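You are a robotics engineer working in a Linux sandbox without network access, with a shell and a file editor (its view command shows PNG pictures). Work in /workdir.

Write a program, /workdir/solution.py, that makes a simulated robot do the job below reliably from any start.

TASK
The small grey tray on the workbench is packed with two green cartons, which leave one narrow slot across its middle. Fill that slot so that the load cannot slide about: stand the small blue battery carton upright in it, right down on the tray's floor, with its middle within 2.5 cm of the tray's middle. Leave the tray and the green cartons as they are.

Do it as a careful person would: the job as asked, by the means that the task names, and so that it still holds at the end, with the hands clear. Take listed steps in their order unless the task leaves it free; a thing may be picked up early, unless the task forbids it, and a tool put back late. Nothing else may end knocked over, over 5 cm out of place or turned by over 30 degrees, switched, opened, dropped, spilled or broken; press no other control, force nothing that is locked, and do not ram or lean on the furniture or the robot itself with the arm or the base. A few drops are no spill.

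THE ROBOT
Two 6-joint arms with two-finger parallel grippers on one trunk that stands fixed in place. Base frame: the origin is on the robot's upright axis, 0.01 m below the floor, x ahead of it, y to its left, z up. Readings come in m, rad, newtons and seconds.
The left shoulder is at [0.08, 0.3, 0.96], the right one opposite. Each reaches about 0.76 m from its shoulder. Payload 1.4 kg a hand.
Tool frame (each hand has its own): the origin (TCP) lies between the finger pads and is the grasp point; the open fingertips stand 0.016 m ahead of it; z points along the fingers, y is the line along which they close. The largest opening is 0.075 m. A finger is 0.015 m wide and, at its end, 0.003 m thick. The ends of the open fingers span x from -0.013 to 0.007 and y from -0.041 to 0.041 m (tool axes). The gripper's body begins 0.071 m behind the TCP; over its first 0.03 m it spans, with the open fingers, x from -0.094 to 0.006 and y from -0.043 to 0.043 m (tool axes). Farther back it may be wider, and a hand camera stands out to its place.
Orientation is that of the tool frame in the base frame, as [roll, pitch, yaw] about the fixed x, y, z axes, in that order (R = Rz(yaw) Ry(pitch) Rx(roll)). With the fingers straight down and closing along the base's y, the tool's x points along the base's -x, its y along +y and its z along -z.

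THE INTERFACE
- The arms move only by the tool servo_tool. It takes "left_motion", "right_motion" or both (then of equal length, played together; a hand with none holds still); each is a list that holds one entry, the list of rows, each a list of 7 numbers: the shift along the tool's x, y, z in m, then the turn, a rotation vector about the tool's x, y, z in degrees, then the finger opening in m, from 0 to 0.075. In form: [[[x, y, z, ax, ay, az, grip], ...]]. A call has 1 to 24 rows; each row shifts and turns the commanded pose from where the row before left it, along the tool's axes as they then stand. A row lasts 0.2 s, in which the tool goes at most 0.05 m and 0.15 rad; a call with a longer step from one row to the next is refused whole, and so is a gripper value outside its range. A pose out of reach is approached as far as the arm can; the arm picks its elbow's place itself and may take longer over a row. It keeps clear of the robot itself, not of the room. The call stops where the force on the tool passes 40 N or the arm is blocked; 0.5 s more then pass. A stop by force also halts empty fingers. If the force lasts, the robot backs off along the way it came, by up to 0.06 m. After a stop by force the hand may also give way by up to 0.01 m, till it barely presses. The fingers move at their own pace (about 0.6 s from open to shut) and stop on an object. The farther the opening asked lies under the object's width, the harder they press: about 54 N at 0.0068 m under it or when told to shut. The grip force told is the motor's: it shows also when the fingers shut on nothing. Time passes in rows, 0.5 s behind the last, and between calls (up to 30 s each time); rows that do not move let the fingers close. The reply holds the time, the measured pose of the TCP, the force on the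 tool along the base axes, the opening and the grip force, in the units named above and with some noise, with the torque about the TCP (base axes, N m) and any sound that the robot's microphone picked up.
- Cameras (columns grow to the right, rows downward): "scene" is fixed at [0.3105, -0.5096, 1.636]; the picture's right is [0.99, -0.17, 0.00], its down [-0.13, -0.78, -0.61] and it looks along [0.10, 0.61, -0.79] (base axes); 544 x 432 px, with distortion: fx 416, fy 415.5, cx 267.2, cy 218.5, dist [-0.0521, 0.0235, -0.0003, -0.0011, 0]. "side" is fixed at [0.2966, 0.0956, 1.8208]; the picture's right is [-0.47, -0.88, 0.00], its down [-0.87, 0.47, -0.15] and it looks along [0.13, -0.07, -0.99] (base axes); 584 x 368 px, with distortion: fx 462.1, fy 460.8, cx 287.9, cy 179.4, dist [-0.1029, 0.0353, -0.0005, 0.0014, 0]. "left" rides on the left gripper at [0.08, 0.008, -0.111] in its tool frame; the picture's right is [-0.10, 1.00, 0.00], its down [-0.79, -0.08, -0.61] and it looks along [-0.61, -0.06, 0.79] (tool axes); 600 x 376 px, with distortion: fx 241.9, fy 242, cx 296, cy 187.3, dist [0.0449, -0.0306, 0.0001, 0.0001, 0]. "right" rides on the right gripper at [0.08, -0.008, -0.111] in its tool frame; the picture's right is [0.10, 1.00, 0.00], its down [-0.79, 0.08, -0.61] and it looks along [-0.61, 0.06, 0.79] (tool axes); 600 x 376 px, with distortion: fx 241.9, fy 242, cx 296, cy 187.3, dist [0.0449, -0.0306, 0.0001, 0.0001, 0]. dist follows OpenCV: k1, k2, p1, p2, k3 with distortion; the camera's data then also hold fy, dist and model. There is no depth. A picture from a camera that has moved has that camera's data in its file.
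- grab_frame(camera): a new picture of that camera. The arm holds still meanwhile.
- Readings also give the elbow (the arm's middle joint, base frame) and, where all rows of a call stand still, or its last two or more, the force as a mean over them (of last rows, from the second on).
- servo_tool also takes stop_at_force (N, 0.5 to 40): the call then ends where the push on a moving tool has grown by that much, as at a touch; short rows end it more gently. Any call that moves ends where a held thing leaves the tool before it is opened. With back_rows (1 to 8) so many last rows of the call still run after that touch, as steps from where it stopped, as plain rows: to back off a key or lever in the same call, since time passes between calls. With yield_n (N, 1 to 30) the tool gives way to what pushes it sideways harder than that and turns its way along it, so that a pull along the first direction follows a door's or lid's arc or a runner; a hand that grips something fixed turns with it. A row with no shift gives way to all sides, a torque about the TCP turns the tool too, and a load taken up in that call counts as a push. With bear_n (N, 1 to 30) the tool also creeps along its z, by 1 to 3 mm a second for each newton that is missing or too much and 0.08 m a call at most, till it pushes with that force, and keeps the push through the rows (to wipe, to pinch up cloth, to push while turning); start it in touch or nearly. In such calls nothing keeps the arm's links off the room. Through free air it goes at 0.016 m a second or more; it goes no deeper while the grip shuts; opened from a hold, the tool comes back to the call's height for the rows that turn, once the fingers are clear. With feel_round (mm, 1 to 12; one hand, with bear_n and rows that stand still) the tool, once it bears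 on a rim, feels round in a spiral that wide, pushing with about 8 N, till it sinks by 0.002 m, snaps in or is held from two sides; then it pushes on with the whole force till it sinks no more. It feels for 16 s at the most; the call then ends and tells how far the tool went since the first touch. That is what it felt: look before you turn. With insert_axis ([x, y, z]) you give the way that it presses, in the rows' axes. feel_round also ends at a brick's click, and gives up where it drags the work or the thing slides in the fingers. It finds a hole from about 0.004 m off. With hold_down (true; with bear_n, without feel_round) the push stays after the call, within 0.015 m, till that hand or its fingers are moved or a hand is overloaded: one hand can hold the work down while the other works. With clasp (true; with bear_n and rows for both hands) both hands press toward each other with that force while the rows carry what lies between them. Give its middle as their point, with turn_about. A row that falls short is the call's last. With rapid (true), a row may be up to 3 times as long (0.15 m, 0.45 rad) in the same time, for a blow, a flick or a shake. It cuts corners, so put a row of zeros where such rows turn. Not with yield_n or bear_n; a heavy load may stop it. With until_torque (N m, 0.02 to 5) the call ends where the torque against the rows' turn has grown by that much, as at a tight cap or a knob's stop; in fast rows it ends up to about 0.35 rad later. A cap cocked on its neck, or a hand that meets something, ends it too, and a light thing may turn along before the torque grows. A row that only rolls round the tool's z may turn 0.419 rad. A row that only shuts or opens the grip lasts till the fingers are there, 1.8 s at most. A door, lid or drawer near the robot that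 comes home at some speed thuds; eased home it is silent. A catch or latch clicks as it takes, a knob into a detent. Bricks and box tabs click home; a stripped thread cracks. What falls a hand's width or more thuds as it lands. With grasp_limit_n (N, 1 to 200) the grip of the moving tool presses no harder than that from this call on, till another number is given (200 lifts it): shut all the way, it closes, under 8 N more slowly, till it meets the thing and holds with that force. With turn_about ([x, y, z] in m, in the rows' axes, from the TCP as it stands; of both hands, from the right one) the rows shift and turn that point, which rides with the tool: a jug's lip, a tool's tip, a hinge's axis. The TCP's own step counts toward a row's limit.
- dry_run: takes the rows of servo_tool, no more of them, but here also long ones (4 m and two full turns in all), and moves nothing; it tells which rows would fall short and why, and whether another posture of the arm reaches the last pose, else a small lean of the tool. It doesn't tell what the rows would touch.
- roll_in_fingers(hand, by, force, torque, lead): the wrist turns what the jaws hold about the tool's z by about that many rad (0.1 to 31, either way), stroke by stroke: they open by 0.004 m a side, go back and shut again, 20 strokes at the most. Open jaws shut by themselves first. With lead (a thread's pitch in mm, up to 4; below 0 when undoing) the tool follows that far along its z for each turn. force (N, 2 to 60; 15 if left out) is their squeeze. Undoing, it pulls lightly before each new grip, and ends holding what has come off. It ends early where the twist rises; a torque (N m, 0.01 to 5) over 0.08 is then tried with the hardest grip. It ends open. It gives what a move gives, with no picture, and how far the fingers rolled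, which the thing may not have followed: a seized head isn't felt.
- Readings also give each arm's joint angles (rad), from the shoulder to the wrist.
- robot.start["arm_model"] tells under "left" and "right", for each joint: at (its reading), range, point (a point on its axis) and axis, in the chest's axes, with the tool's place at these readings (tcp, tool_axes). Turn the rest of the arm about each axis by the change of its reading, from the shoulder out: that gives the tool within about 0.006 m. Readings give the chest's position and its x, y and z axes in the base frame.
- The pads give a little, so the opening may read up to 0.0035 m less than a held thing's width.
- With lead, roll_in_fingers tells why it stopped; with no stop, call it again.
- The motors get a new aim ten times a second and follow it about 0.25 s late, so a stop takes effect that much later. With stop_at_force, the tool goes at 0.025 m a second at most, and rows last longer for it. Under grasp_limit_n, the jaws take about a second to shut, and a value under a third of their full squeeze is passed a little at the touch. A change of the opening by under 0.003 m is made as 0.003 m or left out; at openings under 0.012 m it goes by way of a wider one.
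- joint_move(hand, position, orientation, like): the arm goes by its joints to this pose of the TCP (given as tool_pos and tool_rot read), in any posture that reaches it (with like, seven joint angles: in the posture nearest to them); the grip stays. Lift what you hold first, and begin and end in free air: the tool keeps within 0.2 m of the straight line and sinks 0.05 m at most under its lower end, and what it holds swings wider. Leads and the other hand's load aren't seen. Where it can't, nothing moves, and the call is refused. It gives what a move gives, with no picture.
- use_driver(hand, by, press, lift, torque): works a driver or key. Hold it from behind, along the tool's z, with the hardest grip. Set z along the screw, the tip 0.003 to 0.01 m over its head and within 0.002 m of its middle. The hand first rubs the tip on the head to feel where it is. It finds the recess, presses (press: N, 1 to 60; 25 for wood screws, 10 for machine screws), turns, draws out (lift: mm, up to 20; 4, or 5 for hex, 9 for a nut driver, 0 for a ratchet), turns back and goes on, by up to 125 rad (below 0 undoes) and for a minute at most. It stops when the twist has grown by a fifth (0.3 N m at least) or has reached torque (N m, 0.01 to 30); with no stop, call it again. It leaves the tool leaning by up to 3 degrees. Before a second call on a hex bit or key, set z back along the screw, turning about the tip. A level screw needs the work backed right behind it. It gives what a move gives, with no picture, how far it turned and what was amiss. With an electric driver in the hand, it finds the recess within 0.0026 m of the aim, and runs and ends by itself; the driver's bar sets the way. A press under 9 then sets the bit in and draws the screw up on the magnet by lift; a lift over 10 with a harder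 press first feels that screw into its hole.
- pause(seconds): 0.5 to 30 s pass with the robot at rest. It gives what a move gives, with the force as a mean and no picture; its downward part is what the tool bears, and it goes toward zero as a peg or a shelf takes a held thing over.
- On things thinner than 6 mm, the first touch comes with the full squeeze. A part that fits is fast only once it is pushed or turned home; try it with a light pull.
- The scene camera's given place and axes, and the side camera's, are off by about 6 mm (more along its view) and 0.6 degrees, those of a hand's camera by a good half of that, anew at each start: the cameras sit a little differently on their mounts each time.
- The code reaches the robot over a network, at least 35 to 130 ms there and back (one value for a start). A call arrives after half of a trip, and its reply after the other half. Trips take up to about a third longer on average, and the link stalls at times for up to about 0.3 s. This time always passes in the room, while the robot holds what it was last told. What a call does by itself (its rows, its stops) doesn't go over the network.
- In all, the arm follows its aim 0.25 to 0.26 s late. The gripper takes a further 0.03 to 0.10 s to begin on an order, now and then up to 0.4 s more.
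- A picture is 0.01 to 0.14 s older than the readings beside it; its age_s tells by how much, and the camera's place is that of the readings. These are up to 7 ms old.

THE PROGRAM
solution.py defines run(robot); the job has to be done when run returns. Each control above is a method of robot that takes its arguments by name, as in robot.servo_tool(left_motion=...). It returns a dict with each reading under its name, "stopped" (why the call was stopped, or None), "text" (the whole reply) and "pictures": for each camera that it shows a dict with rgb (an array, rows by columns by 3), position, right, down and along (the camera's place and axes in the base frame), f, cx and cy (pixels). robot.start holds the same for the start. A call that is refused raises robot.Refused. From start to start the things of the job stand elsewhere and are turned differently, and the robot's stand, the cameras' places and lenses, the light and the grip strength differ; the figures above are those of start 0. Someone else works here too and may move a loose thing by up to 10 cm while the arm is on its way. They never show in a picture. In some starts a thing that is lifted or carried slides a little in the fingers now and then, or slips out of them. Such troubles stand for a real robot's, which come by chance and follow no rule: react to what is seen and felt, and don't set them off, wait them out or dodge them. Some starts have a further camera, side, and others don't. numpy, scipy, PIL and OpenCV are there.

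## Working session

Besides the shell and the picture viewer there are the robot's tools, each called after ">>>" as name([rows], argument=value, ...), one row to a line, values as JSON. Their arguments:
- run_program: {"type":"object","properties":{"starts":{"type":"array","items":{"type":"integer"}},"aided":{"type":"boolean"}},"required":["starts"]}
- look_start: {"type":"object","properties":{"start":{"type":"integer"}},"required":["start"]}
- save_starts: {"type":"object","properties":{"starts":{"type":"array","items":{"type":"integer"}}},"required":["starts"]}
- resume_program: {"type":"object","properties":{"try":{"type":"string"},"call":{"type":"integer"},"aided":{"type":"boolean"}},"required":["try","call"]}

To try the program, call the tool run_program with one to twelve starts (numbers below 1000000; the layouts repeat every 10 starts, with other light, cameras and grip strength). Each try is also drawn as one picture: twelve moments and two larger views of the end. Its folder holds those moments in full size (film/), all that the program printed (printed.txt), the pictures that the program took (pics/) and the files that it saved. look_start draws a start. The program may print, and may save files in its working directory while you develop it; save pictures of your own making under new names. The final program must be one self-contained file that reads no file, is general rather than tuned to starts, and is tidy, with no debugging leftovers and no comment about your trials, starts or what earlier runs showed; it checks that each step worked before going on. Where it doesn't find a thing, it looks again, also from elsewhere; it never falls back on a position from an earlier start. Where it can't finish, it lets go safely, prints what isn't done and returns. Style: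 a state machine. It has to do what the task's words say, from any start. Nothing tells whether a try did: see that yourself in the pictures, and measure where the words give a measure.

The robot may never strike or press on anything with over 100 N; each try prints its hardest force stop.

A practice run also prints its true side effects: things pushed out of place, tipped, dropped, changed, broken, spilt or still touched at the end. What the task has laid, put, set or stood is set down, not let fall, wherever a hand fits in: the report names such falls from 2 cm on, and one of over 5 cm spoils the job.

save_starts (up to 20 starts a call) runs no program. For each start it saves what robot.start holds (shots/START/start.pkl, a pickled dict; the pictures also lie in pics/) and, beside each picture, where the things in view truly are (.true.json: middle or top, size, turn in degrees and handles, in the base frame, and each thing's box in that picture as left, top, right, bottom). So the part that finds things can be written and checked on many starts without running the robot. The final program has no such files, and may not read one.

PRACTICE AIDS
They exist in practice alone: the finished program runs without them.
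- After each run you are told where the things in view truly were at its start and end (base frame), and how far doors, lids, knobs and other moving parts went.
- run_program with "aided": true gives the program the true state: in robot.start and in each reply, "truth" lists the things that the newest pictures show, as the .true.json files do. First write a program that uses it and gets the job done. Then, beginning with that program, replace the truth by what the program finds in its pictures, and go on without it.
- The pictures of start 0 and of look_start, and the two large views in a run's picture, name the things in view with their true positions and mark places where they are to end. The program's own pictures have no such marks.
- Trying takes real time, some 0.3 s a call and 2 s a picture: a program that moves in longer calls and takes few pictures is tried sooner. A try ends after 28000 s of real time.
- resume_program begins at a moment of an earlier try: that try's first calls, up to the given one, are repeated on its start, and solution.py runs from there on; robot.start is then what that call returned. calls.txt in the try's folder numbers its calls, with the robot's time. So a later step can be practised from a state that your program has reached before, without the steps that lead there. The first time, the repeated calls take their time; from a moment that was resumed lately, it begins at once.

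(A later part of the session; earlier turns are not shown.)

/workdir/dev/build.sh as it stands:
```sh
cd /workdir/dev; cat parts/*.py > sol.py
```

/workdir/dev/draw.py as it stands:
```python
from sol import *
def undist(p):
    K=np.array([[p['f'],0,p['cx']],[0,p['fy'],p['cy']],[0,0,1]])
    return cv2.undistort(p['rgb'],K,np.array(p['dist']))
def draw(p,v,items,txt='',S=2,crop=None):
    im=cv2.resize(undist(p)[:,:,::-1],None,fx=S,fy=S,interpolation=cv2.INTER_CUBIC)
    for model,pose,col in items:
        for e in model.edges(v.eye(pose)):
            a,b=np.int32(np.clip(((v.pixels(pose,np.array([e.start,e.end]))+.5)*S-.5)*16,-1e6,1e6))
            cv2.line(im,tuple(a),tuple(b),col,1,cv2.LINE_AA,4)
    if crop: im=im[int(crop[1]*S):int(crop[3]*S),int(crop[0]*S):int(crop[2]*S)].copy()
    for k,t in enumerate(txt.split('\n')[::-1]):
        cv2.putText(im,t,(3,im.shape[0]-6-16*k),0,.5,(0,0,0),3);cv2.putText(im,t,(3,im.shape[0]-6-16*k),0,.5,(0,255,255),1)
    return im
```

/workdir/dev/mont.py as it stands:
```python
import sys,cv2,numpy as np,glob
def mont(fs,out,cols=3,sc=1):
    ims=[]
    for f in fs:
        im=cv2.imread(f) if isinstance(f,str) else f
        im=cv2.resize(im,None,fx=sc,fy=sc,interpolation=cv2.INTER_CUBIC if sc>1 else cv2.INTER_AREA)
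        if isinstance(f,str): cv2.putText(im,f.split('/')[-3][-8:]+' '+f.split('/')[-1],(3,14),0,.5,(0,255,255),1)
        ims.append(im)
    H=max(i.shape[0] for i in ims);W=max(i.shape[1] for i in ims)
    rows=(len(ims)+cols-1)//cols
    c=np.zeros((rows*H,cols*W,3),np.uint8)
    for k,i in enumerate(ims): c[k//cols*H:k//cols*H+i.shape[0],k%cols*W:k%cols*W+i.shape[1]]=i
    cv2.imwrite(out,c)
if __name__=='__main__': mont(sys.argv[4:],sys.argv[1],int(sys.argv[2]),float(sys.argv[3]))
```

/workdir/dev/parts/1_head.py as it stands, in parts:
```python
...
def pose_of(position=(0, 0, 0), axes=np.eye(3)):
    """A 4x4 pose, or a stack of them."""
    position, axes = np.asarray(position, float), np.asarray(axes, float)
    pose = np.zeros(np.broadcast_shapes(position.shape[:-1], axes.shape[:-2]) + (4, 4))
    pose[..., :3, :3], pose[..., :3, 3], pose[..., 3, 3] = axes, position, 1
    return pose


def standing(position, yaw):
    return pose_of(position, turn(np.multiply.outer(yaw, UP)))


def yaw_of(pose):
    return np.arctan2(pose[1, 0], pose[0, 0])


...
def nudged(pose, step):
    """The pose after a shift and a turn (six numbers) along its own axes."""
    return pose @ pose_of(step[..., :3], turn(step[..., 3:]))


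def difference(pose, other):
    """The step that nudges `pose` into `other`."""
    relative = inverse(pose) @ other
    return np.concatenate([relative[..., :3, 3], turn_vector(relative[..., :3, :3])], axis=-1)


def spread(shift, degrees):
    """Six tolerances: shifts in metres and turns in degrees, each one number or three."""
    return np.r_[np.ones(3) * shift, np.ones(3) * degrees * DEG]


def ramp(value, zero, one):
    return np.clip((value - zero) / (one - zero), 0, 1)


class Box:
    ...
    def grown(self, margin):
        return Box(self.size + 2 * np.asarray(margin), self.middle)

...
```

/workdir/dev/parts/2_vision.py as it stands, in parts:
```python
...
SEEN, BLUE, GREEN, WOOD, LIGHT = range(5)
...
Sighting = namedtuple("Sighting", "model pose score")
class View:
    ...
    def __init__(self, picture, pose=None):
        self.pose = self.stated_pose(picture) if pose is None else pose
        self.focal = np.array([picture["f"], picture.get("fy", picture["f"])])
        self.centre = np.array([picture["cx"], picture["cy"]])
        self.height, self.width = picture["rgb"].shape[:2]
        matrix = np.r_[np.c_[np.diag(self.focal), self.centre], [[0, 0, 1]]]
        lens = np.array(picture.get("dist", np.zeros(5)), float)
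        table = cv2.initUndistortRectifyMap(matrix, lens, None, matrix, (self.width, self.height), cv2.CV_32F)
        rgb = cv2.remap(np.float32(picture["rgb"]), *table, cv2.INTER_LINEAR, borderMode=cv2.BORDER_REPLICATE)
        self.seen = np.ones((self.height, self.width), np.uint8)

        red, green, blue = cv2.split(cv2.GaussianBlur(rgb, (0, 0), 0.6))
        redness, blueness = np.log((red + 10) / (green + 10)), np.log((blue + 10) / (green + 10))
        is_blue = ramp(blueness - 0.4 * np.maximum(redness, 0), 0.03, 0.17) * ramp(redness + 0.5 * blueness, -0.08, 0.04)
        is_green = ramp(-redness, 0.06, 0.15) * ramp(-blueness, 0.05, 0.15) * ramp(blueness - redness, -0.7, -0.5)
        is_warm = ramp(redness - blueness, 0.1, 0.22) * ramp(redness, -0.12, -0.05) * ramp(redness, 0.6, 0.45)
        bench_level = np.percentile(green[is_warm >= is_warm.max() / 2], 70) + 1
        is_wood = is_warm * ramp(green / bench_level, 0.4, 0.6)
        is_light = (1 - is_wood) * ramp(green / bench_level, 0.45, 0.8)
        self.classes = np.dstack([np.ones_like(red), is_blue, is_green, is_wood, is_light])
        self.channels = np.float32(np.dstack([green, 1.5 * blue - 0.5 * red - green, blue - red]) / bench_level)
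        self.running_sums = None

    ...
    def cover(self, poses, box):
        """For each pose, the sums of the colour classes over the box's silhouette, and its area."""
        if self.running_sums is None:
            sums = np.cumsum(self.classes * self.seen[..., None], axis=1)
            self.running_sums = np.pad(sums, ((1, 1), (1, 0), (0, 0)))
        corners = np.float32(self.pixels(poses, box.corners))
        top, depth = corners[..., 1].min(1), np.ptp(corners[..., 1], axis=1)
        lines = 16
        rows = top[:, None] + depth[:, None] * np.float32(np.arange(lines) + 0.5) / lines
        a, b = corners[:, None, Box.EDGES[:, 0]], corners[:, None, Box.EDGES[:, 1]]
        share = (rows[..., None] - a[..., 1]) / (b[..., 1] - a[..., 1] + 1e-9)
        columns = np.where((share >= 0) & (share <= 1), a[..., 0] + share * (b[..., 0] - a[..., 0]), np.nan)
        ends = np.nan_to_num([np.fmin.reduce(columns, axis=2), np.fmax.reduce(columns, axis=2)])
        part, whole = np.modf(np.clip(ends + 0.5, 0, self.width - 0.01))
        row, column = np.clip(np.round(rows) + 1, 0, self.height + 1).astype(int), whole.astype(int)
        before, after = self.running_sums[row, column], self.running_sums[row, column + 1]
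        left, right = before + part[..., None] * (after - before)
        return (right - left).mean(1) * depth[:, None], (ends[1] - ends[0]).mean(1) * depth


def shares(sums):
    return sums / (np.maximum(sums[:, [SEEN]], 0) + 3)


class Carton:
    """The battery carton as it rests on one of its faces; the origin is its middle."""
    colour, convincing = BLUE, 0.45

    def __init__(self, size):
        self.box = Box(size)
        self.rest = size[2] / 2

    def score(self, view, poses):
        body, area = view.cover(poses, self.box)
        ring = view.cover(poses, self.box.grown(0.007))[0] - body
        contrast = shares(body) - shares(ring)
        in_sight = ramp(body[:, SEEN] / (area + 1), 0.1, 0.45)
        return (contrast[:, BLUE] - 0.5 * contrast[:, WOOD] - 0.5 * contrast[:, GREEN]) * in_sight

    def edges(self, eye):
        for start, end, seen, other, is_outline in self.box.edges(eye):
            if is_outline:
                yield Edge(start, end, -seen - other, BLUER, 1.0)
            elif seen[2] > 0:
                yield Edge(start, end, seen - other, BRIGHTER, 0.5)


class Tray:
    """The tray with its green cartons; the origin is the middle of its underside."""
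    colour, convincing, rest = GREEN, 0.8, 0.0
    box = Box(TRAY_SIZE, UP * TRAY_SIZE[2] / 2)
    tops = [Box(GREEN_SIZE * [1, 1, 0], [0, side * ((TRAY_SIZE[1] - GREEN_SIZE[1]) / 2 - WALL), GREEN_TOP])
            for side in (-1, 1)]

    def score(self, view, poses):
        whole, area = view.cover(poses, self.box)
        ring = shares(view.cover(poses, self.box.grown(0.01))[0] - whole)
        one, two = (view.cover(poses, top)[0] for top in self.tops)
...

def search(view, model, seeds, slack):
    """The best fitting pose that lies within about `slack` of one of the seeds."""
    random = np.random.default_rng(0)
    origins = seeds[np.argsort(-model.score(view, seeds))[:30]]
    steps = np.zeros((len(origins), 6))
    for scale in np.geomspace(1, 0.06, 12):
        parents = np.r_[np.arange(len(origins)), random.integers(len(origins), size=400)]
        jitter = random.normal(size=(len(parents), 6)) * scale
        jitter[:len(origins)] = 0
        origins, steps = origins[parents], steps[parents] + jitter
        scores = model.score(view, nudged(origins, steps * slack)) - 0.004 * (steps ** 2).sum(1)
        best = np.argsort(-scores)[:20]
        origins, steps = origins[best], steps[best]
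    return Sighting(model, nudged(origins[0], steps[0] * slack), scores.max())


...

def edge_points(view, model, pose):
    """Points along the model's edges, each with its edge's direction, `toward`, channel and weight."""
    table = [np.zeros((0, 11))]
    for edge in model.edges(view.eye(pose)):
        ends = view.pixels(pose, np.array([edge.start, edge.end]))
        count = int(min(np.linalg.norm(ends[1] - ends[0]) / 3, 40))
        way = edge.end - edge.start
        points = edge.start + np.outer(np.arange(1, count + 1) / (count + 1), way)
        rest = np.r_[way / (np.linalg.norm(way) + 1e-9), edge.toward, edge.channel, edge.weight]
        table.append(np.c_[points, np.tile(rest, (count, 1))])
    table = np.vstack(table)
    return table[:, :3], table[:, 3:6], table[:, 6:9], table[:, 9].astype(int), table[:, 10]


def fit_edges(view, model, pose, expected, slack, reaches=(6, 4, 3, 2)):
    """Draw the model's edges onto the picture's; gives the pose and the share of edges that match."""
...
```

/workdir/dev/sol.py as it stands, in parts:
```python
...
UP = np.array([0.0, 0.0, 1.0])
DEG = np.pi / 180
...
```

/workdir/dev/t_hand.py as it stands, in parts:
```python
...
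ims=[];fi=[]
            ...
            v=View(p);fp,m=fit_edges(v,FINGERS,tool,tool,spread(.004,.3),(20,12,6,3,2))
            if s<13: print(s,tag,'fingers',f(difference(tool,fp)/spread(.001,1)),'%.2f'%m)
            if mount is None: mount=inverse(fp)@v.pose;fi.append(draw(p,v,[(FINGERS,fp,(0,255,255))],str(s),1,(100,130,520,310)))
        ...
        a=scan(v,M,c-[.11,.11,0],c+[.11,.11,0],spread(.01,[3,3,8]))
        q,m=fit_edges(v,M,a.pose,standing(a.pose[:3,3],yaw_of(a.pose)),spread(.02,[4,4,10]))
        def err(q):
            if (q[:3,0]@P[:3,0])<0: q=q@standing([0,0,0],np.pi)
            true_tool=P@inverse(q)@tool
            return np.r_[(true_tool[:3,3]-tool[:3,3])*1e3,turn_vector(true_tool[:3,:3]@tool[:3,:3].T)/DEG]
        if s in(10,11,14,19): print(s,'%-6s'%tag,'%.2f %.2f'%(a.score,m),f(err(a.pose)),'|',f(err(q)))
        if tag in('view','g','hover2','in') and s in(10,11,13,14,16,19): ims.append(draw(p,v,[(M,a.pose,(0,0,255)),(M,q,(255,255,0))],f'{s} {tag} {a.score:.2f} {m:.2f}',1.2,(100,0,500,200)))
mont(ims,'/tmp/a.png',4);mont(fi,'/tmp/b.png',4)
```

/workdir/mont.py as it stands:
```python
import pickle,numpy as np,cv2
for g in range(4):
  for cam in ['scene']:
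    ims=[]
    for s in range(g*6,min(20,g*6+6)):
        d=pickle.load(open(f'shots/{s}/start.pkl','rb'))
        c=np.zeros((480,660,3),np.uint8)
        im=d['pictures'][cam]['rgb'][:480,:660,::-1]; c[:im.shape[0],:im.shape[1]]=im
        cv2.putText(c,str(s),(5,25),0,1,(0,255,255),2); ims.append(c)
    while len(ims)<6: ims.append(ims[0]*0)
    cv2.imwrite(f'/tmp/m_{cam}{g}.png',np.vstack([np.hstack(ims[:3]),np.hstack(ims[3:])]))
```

View /tmp/a.png

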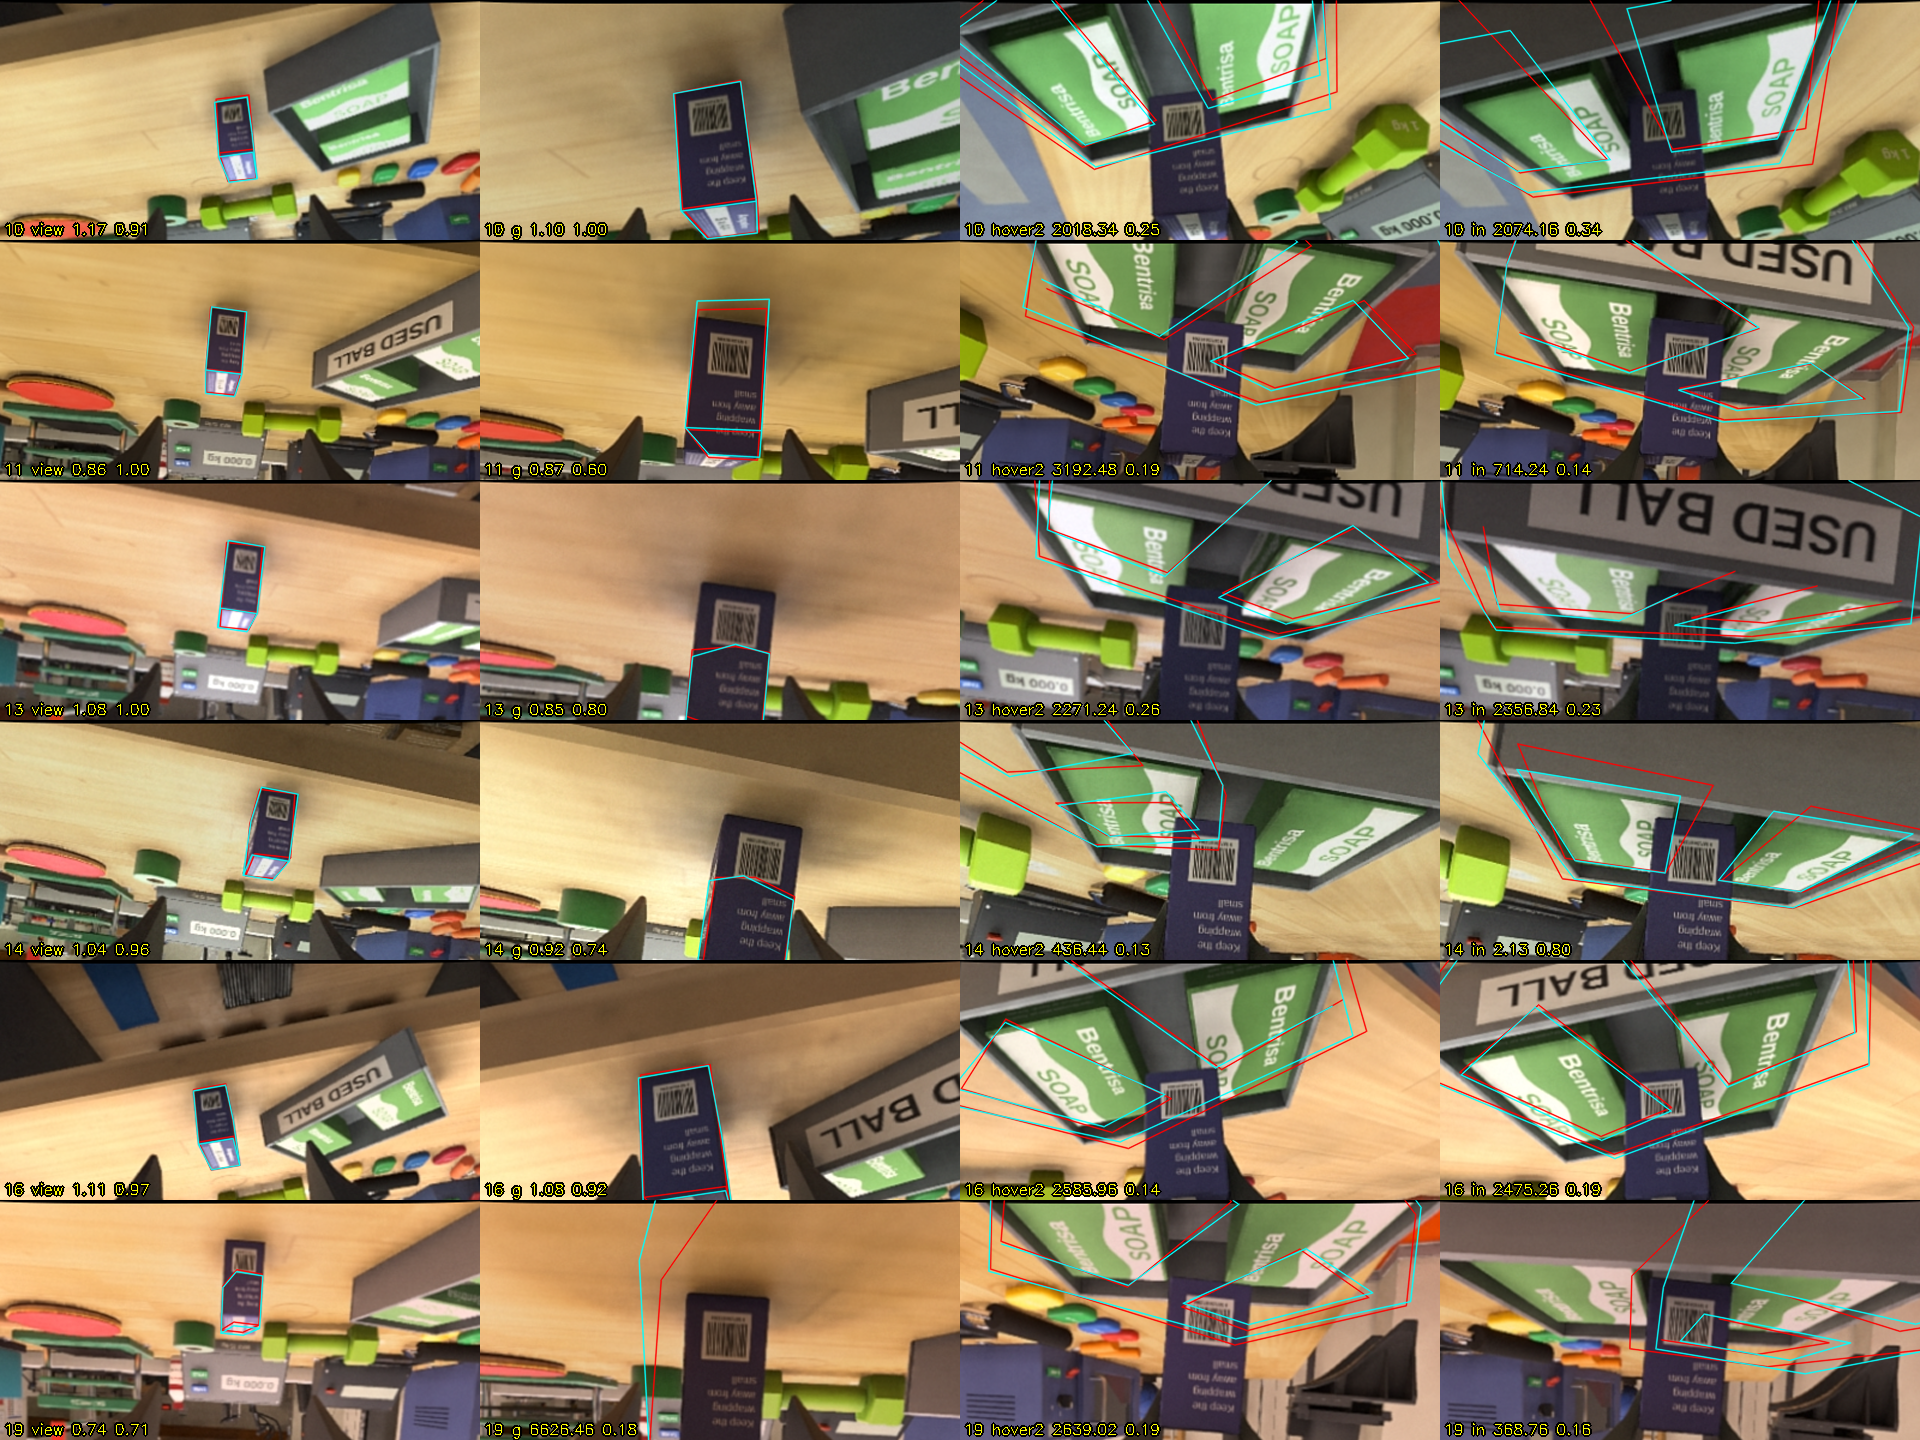

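View /tmp/b.png

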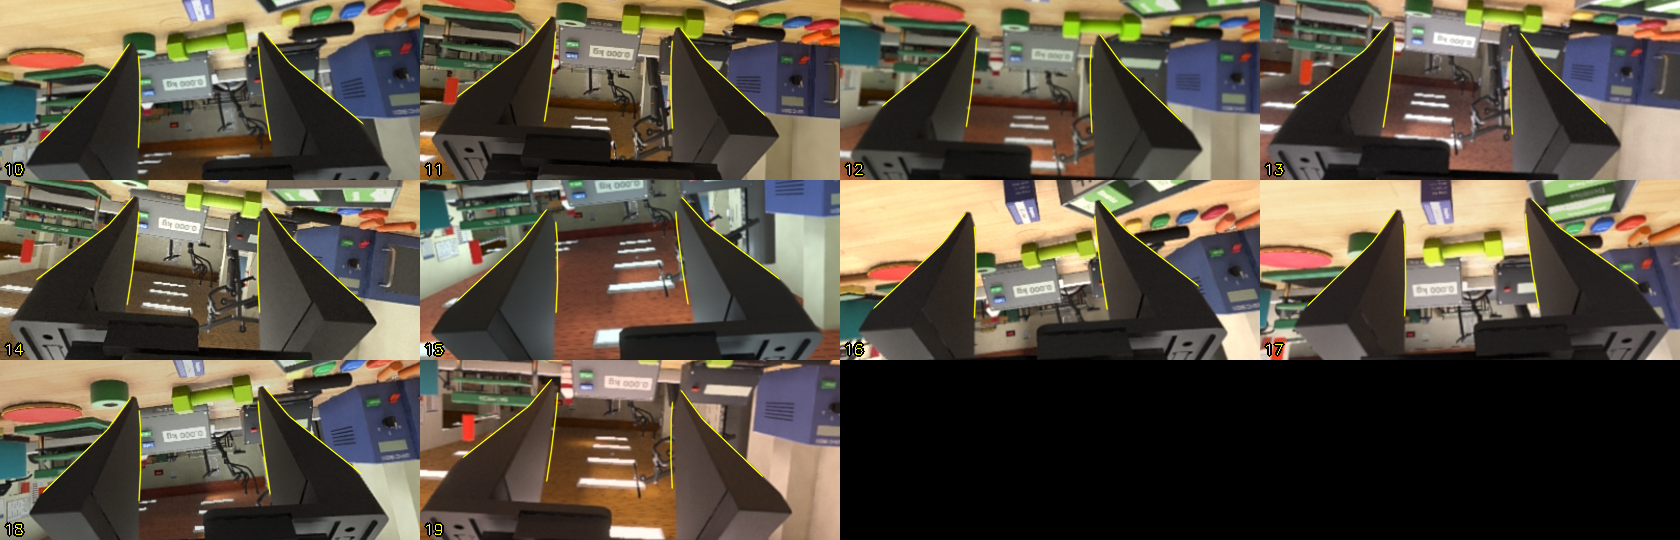

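```bash
cd /workdir/dev; python3 - <<'E'
s=open('parts/2_vision.py').read()
s=s.replace("ramp(blueness - 0.4 * np.maximum(redness, 0), 0.03, 0.17)","ramp(blueness, 0.04, 0.18)")
s=s.replace("""        top, depth = corners[..., 1].min(1), np.ptp(corners[..., 1], axis=1)
        lines = 16
""","""        heights = np.clip(corners[..., 1], 0, self.height - 1)
        top, depth = heights.min(1), np.ptp(heights, axis=1)
        lines = int(np.clip(np.median(depth) / 3, 12, 40))
""")
s=s.replace("np.pad(sums, ((1, 1), (1, 0), (0, 0)))","np.pad(sums, ((0, 0), (1, 0), (0, 0)))")
s=s.replace("np.clip(np.round(rows) + 1, 0, self.height + 1).astype(int)","np.round(rows).astype(int)")
s=s.replace("(ends[1] - ends[0]).mean(1) * depth\n","(ends[1] - ends[0]).mean(1) * np.ptp(corners[..., 1], axis=1)\n")
s=s.replace("return sums / (np.maximum(sums[:, [SEEN]], 0) + 3)","return np.clip(sums / (np.maximum(sums[:, [SEEN]], 0) + 3), 0, 1)")
s=s.replace("""        contrast = shares(body) - shares(ring)
        in_sight = ramp(body[:, SEEN] / (area + 1), 0.1, 0.45)
        return (contrast[:, BLUE] - 0.5 * contrast[:, WOOD] - 0.5 * contrast[:, GREEN]) * in_sight
""","""        inside, outside = shares(body), shares(ring)
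        blue_ends_here = ramp(inside[:, BLUE], 0, 0.6) * 0.4 + 0.6 * inside[:, BLUE] - 1.5 * outside[:, BLUE]
        in_sight = ramp(body[:, SEEN] / (area + 1), 0.1, 0.45)
        return (blue_ends_here + 0.5 * (outside - inside)[:, [WOOD, GREEN]].sum(1)) * in_sight
""")
a=s.index('def search(');b=s.index('def edge_points')
s=s[:a]+s[b:]+'''def climb(view, model, seed, slack):
    """The pose within about `slack` of the seed that fits the picture's colours best."""
    random = np.random.default_rng(0)
    steps = np.zeros((1, 6))
    for scale in np.geomspace(1, 0.08, 9):
        steps = np.r_[steps, random.choice(steps, 120) + random.normal(size=(120, 6)) * scale]
        scores = model.score(view, nudged(seed, steps * slack)) - 0.006 * (steps ** 2).sum(1)
        steps = steps[np.argsort(-scores)[:8]]
    return nudged(seed, steps.mean(0) * slack)


def settle(view, model, pose, expected, slack):
    """Fit the edges from `pose` on and rate the result by colours and edges, from 0 to about 1."""
    pose, matching = fit_edges(view, model, pose, expected, slack)
    colours = model.score(view, pose[None])[0] / model.full_score
    oddness = np.sum((difference(expected, pose) / slack) ** 2)
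    return Sighting(model, pose, np.sqrt(max(colours, 0)) * matching - 0.004 * oddness)


def best_of(sightings):
    return max(sightings, key=lambda sighting: sighting.score)


def follow(view, model, expected, slack):
    """Find a thing again near where it is expected."""
    return best_of(settle(view, model, pose, expected, slack) for pose in (expected, climb(view, model, expected, slack)))


def scan(view, model, low, high, slack):
    """Search for a thing whose foot stands anywhere between two corners, turned any way."""
    axes = [np.arange(a, b + 1e-6, step) for a, b, step in zip(low, high, (0.012, 0.012, 0.03))]
    places = np.array(list(product(*axes))) + UP * model.rest
    sums, area = view.cover(pose_of(places), model.box)
    around = view.cover(pose_of(places), model.box.grown(0.025))[0] - sums
    promise = (sums[:, model.colour] - shares(around)[:, model.colour] * sums[:, SEEN]) / (area + 3)
    places = places[np.argsort(-promise)[:max(150, len(places) // 25)]]
    seeds = standing(places[:, None], np.arange(0, 180, 15) * DEG).reshape(-1, 4, 4)
    seeds = seeds[np.argsort(-model.score(view, seeds))]
    sightings = []
    while len(seeds) and len(sightings) < 5:
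        seed = seeds[0]
        sightings.append(settle(view, model, climb(view, model, seed, slack), seed, 1.5 * slack))
        apart = np.linalg.norm(seeds[:, :3, 3] - seed[:3, 3], axis=1) > 0.035
        seeds = seeds[apart | (np.abs(seeds[:, :3, 0] @ seed[:3, 0]) < np.cos(25 * DEG))]
    return best_of(sightings)


'''
s=s.replace("colour, convincing = BLUE, 0.45","colour, full_score = BLUE, 1.1").replace("colour, convincing, rest = GREEN, 0.8, 0.0","colour, full_score, rest = GREEN, 1.6, 0.0")
open('parts/2_vision.py','w').write(s)
s=open('t_hand.py').read()
s=s.replace("q,m=fit_edges(v,M,a.pose,standing(a.pose[:3,3],yaw_of(a.pose)),spread(.02,[4,4,10]))","_,q,m=follow(v,M,P,spread(.012,3))")
s=s.replace("if s<13: print","if 0: print").replace("if s in(10,11,14,19): print","if s in(10,19) or m<.75 or a.score<.75 or np.abs(err(a.pose)-err(q)).max()>3: print")
open('t_hand.py','w').write(s)
E
sh build.sh; time python3 t_hand.py
```

```text
10 view   0.98 0.95  -8.9  -5.5  11.8   1.6  -2.5  -3.2 |  -7.7  -6.1  11.3   1.7  -2.4  -3.0
10 pre    1.05 1.04  -8.3  -6.6   9.4   1.9  -3.0  -3.7 |  -8.3  -6.7   9.5   2.0  -2.9  -3.6
10 pre2   1.03 1.04  -7.7  -5.7   9.2   2.1  -3.3  -3.6 |  -7.6  -5.6   9.2   2.1  -3.2  -3.6
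10 g      1.02 1.01  -6.6  -5.4   8.0   2.1  -2.7  -4.0 |  -6.6  -5.4   8.0   2.1  -2.7  -3.9
10 hover  0.96 0.93   1.0  -0.7   7.7   2.1  -5.3  -3.0 |   1.0  -0.7   7.7   2.1  -5.3  -3.0
10 hover2 0.90 0.89   0.8  -1.5   8.1   2.2  -5.3  -3.0 |   0.8  -1.5   8.1   2.2  -5.3  -3.0
10 hover3 0.83 0.82   1.2  -0.4   7.3   2.0  -5.1  -3.1 |   1.3  -0.4   7.3   2.0  -5.1  -3.1
10 in     0.81 0.75   1.8  -0.4   7.8   2.0  -5.0  -3.2 |   3.3   1.4   7.5   0.9  -4.4  -3.1
10 back   0.96 0.95   3.3   3.0   7.8   1.3  -3.8  -3.8 |   3.3   3.0   7.8   1.3  -3.8  -3.8
11 in     0.82 0.61  -1.5  -4.1   1.5   0.0  -1.2   2.0 |   3.4  -2.1   0.9   1.0   0.3   1.9
13 pre    0.73 1.00 -75.1  93.1 -34.1  -3.8 -10.2 -32.7 |  -4.0  -2.0  -3.5  -1.9   2.0   1.8
13 back   0.42 0.56  -4.1 -50.7   4.6   3.0   8.3  12.4 |   1.5 -12.1  -4.7  -2.1   3.7   3.9
14 g      0.69 0.93   3.7  -8.2 -11.5  -4.3   8.0  -1.8 |  -0.7  -7.4  -7.9  -3.5   1.8   1.8
14 back   0.73 0.75   4.4  -6.6 -10.4  -3.7   3.0   2.7 |   4.7  -6.4 -10.7  -3.6   2.9   2.7
15 hover  0.57 0.61  -5.5  -6.5   6.6   1.5  -1.6  -2.1 |  -5.6  -6.5   6.9   1.5  -1.5  -2.2
15 hover3 0.98 0.83  -4.8  -5.5   7.0   1.7  -1.5  -1.8 |  -1.3  -2.3   6.9   1.0  -0.8  -1.4
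17 back   0.50 0.77 -18.3  -1.7   9.2   2.5   3.0   5.3 |  -4.8   2.3   0.7  -2.4   4.3   2.1
19 view   0.96 0.97   4.1  -3.3  -3.9   1.7   1.1  -2.0 |   4.2  -3.7  -4.0   1.7   1.1  -1.8
19 pre    0.95 0.95   4.5  -0.9  -5.5   1.8   1.0  -1.8 |   4.5  -0.9  -5.5   1.8   1.0  -1.7
19 pre2   1.00 1.00   4.3  -0.6  -5.9   1.9   0.9  -2.0 |   4.3  -0.5  -5.8   1.8   0.9  -1.9
19 g      0.85 0.85   5.7  -1.3  -5.6   1.8   0.4  -0.4 |   5.6  -1.3  -5.5   1.8   0.4  -0.4
19 hover  0.41 0.39  -9.4  -1.4   2.0  -3.7   2.6  -5.0 |  -7.1  -4.1   1.7  -2.8   3.1  -3.6
19 hover2 0.49 0.49 -13.3  -4.9   1.2  -2.8   3.0  -4.0 | -12.6  -0.3   0.3  -3.6   2.8  -5.1
19 hover3 0.50 0.50 -12.0   0.3  -0.5  -3.9   3.0  -3.8 | -11.2   0.4  -0.7  -3.8   3.1  -3.6
19 in     0.41 0.39 -59.7  81.5   9.0   1.0  -0.7 -88.5 | -12.3  -5.7  -2.5  -1.7   2.7  -5.3
19 back   0.50 0.49 -17.0  -2.6  -0.0  -3.1   2.7  -6.4 | -16.5  -2.9  -0.2  -2.9   2.8  -6.0
real	0m30.448s
user	0m30.553s
sys	0m0.344s
```

View /tmp/a.png

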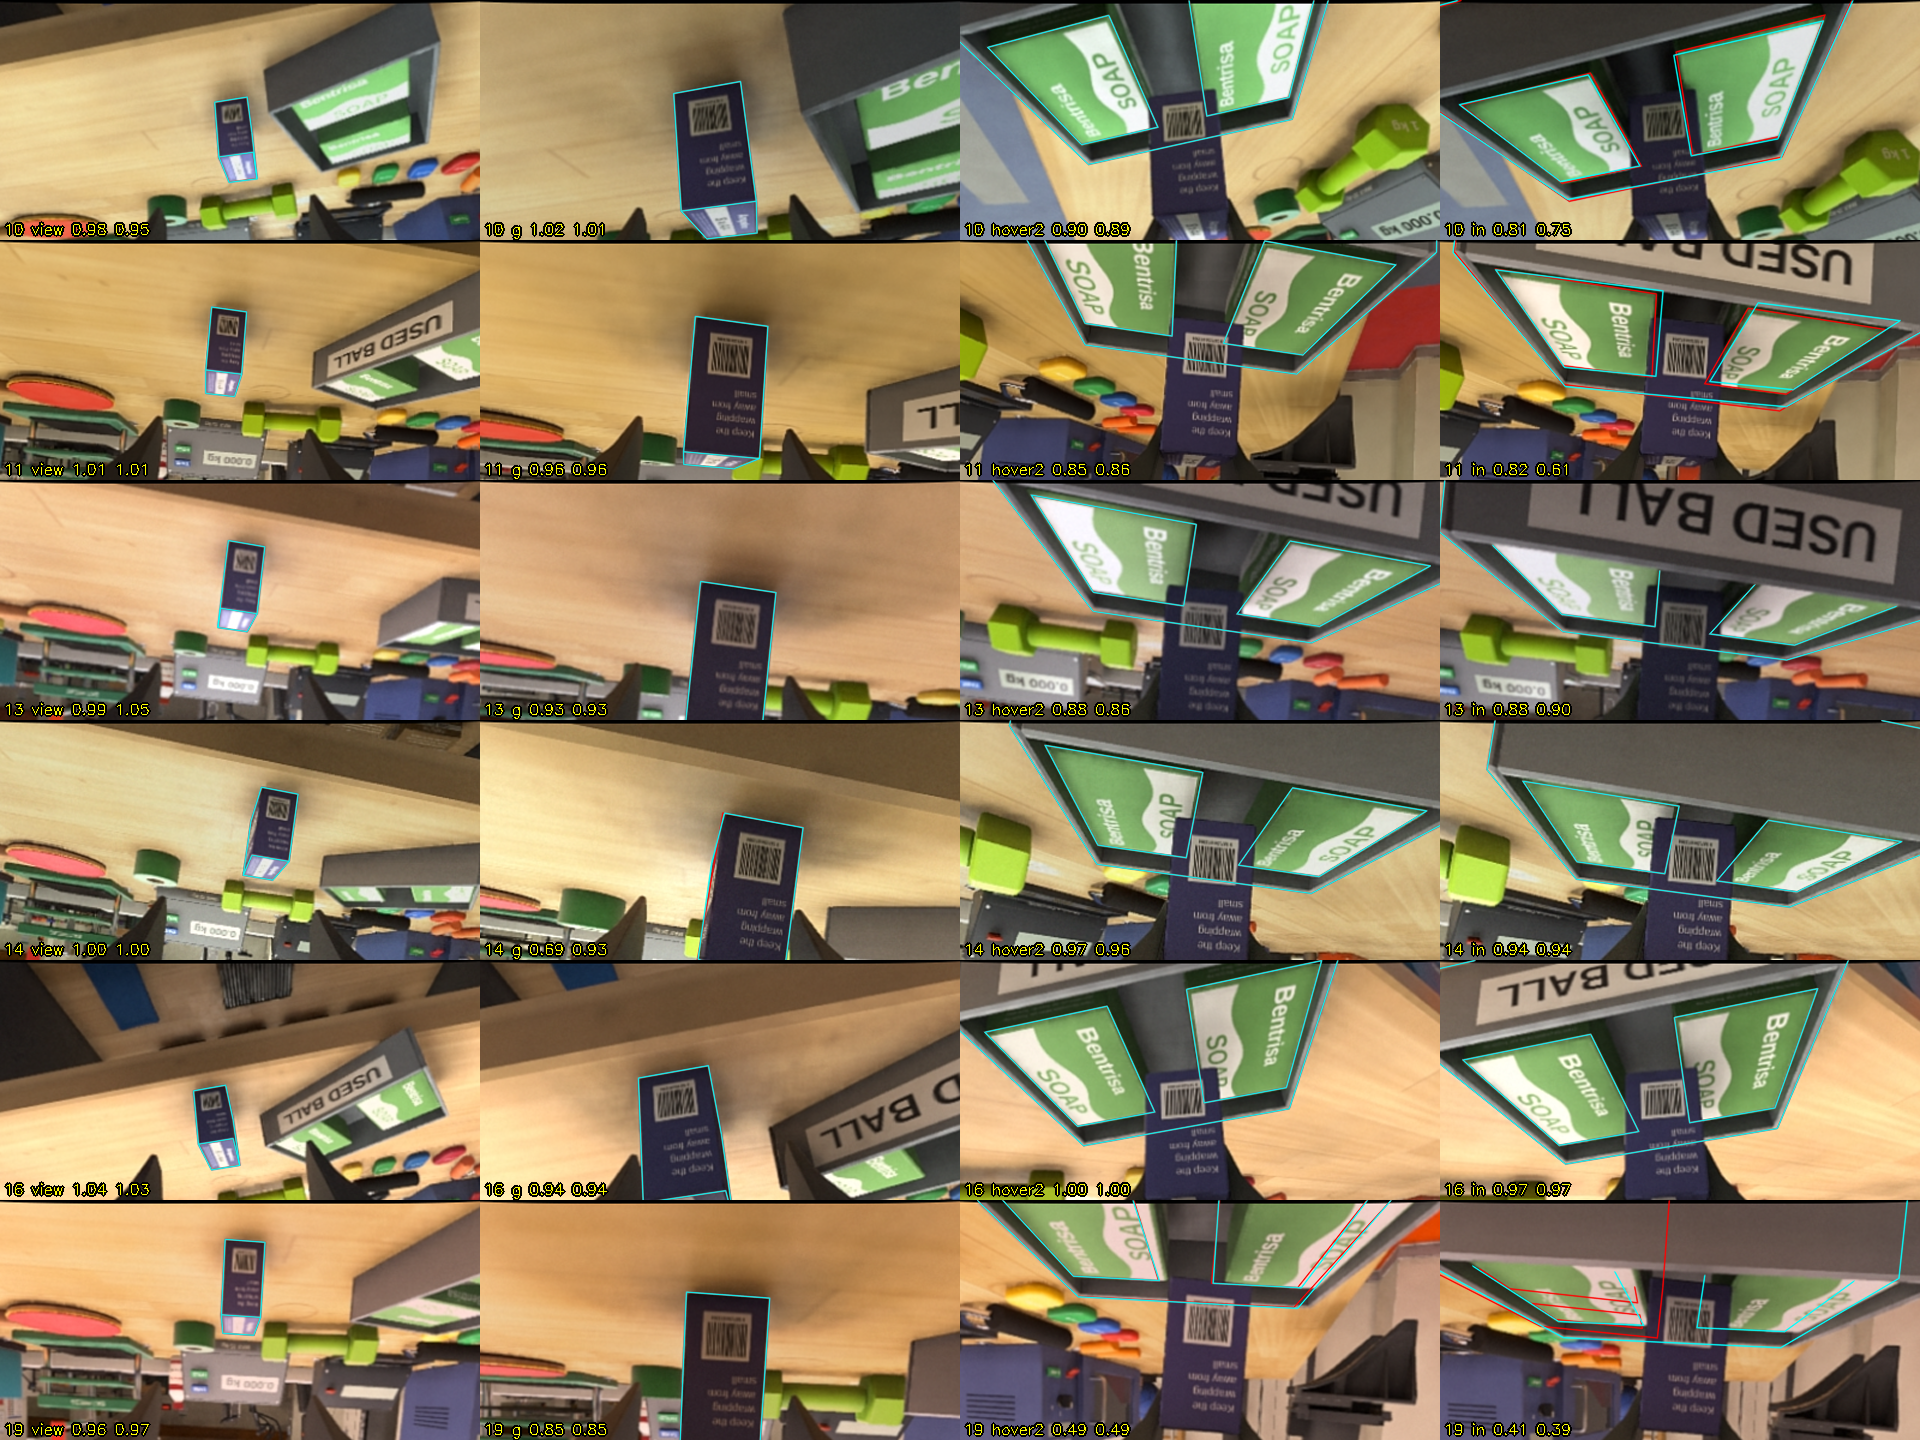

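```bash
cd /workdir/dev; python3 - <<'E'
s=open('parts/2_vision.py').read()
a=s.index("        is_warm = ramp(");b=s.index("        is_light =")
s=s[:a]+'''        warmth = (redness - blueness) * ramp(redness, -0.12, -0.05) * ramp(redness, 0.6, 0.45)
        columns, rows = np.meshgrid(np.arange(self.width), np.arange(self.height))
        rays = np.dstack([(np.dstack([columns, rows]) - self.centre) / self.focal, np.ones_like(rows)])
        bench_like = np.minimum(warmth, 0.15) * (rays @ self.pose[2, :3] < -0.2)
        bench = bench_like >= bench_like.max()
        bench_level = np.percentile(green[bench], 75) + 1
        bench_warmth = np.percentile(warmth[bench & (green + 1 >= 0.7 * bench_level)], 50)
        is_wood = ramp(warmth / max(bench_warmth, 0.2), 0.45, 0.68) * ramp(green / bench_level, 0.3, 0.5)
'''+s[b:]
open('parts/2_vision.py','w').write(s)
s=open('t_hand.py').read()
s=s.replace("if s in(10,19) or","if s in(19,) or")
s=s.replace("if tag in('view','g','hover2','in') and s in(10,11,13,14,16,19): ims.append(draw(p,v,[(M,a.pose,(0,0,255)),(M,q,(255,255,0))],f'{s} {tag} {a.score:.2f} {m:.2f}',1.2,(100,0,500,200)))",
"if tag in('pre','hover2'): ims.append(cv2.resize(classes(v)[:260],None,fx=.6,fy=.6))")
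open('t_hand.py','w').write(s)
open('draw.py','a').write('''
def classes(v):
    c=v.classes;im=c[...,[WOOD]]*[0,90,200]+c[...,[BLUE]]*[255,0,0]+c[...,[GREEN]]*[0,130,0]+c[...,[LIGHT]]*[110,110,110]
    return np.uint8(np.clip(im,0,255))
''')
E
sh build.sh; time python3 t_hand.py
```

```text
13 back   0.46 0.59  -2.3 -50.4   3.3   3.2   8.1  12.9 |   1.9 -10.7  -5.5  -2.4   3.2   3.9
15 hover  0.59 0.62  -5.7  -6.3   6.9   1.5  -1.5  -2.3 |  -5.6  -6.5   6.9   1.6  -1.5  -2.2
15 hover3 0.94 0.81  -4.7  -5.4   7.0   1.7  -1.5  -1.8 |  -1.2  -2.2   6.9   1.0  -0.8  -1.4
19 view   0.98 0.99   4.1  -3.6  -3.9   1.7   1.1  -1.8 |   4.1  -3.4  -3.9   1.6   1.1  -1.8
19 pre    0.94 0.94   4.5  -0.9  -5.5   1.8   1.0  -1.7 |   4.5  -0.9  -5.5   1.8   1.0  -1.7
19 pre2   1.00 1.00   4.3  -0.6  -5.9   1.9   0.9  -2.0 |   4.4  -0.5  -5.9   1.8   0.9  -1.9
19 g      0.84 0.82   5.7  -1.4  -5.6   1.8   0.5  -0.7 |   5.7  -1.3  -5.6   1.8   0.6  -0.5
19 hover  0.72 0.72   0.9  -0.7  -6.1   0.0   3.0  -2.4 |   0.9  -0.6  -6.1   0.0   3.0  -2.4
19 hover2 0.95 0.94  -1.0   2.7  -6.1  -0.4   3.2  -1.9 |  -1.0   2.7  -6.1  -0.4   3.2  -1.9
19 hover3 0.85 0.86  -0.3   3.5  -5.7  -0.6   3.3  -1.7 |  -0.3   3.5  -5.7  -0.6   3.3  -1.7
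19 in     0.79 0.80  -0.0   3.0  -6.2  -0.5   3.4  -1.8 |  -0.0   3.0  -6.2  -0.5   3.4  -1.8
19 back   0.55 0.85 -17.0  -2.6  -0.1  -3.0   2.7  -6.4 |  -0.8   3.5  -6.6  -0.7   3.5  -1.6
real	0m29.892s
user	0m30.001s
sys	0m0.288s
```

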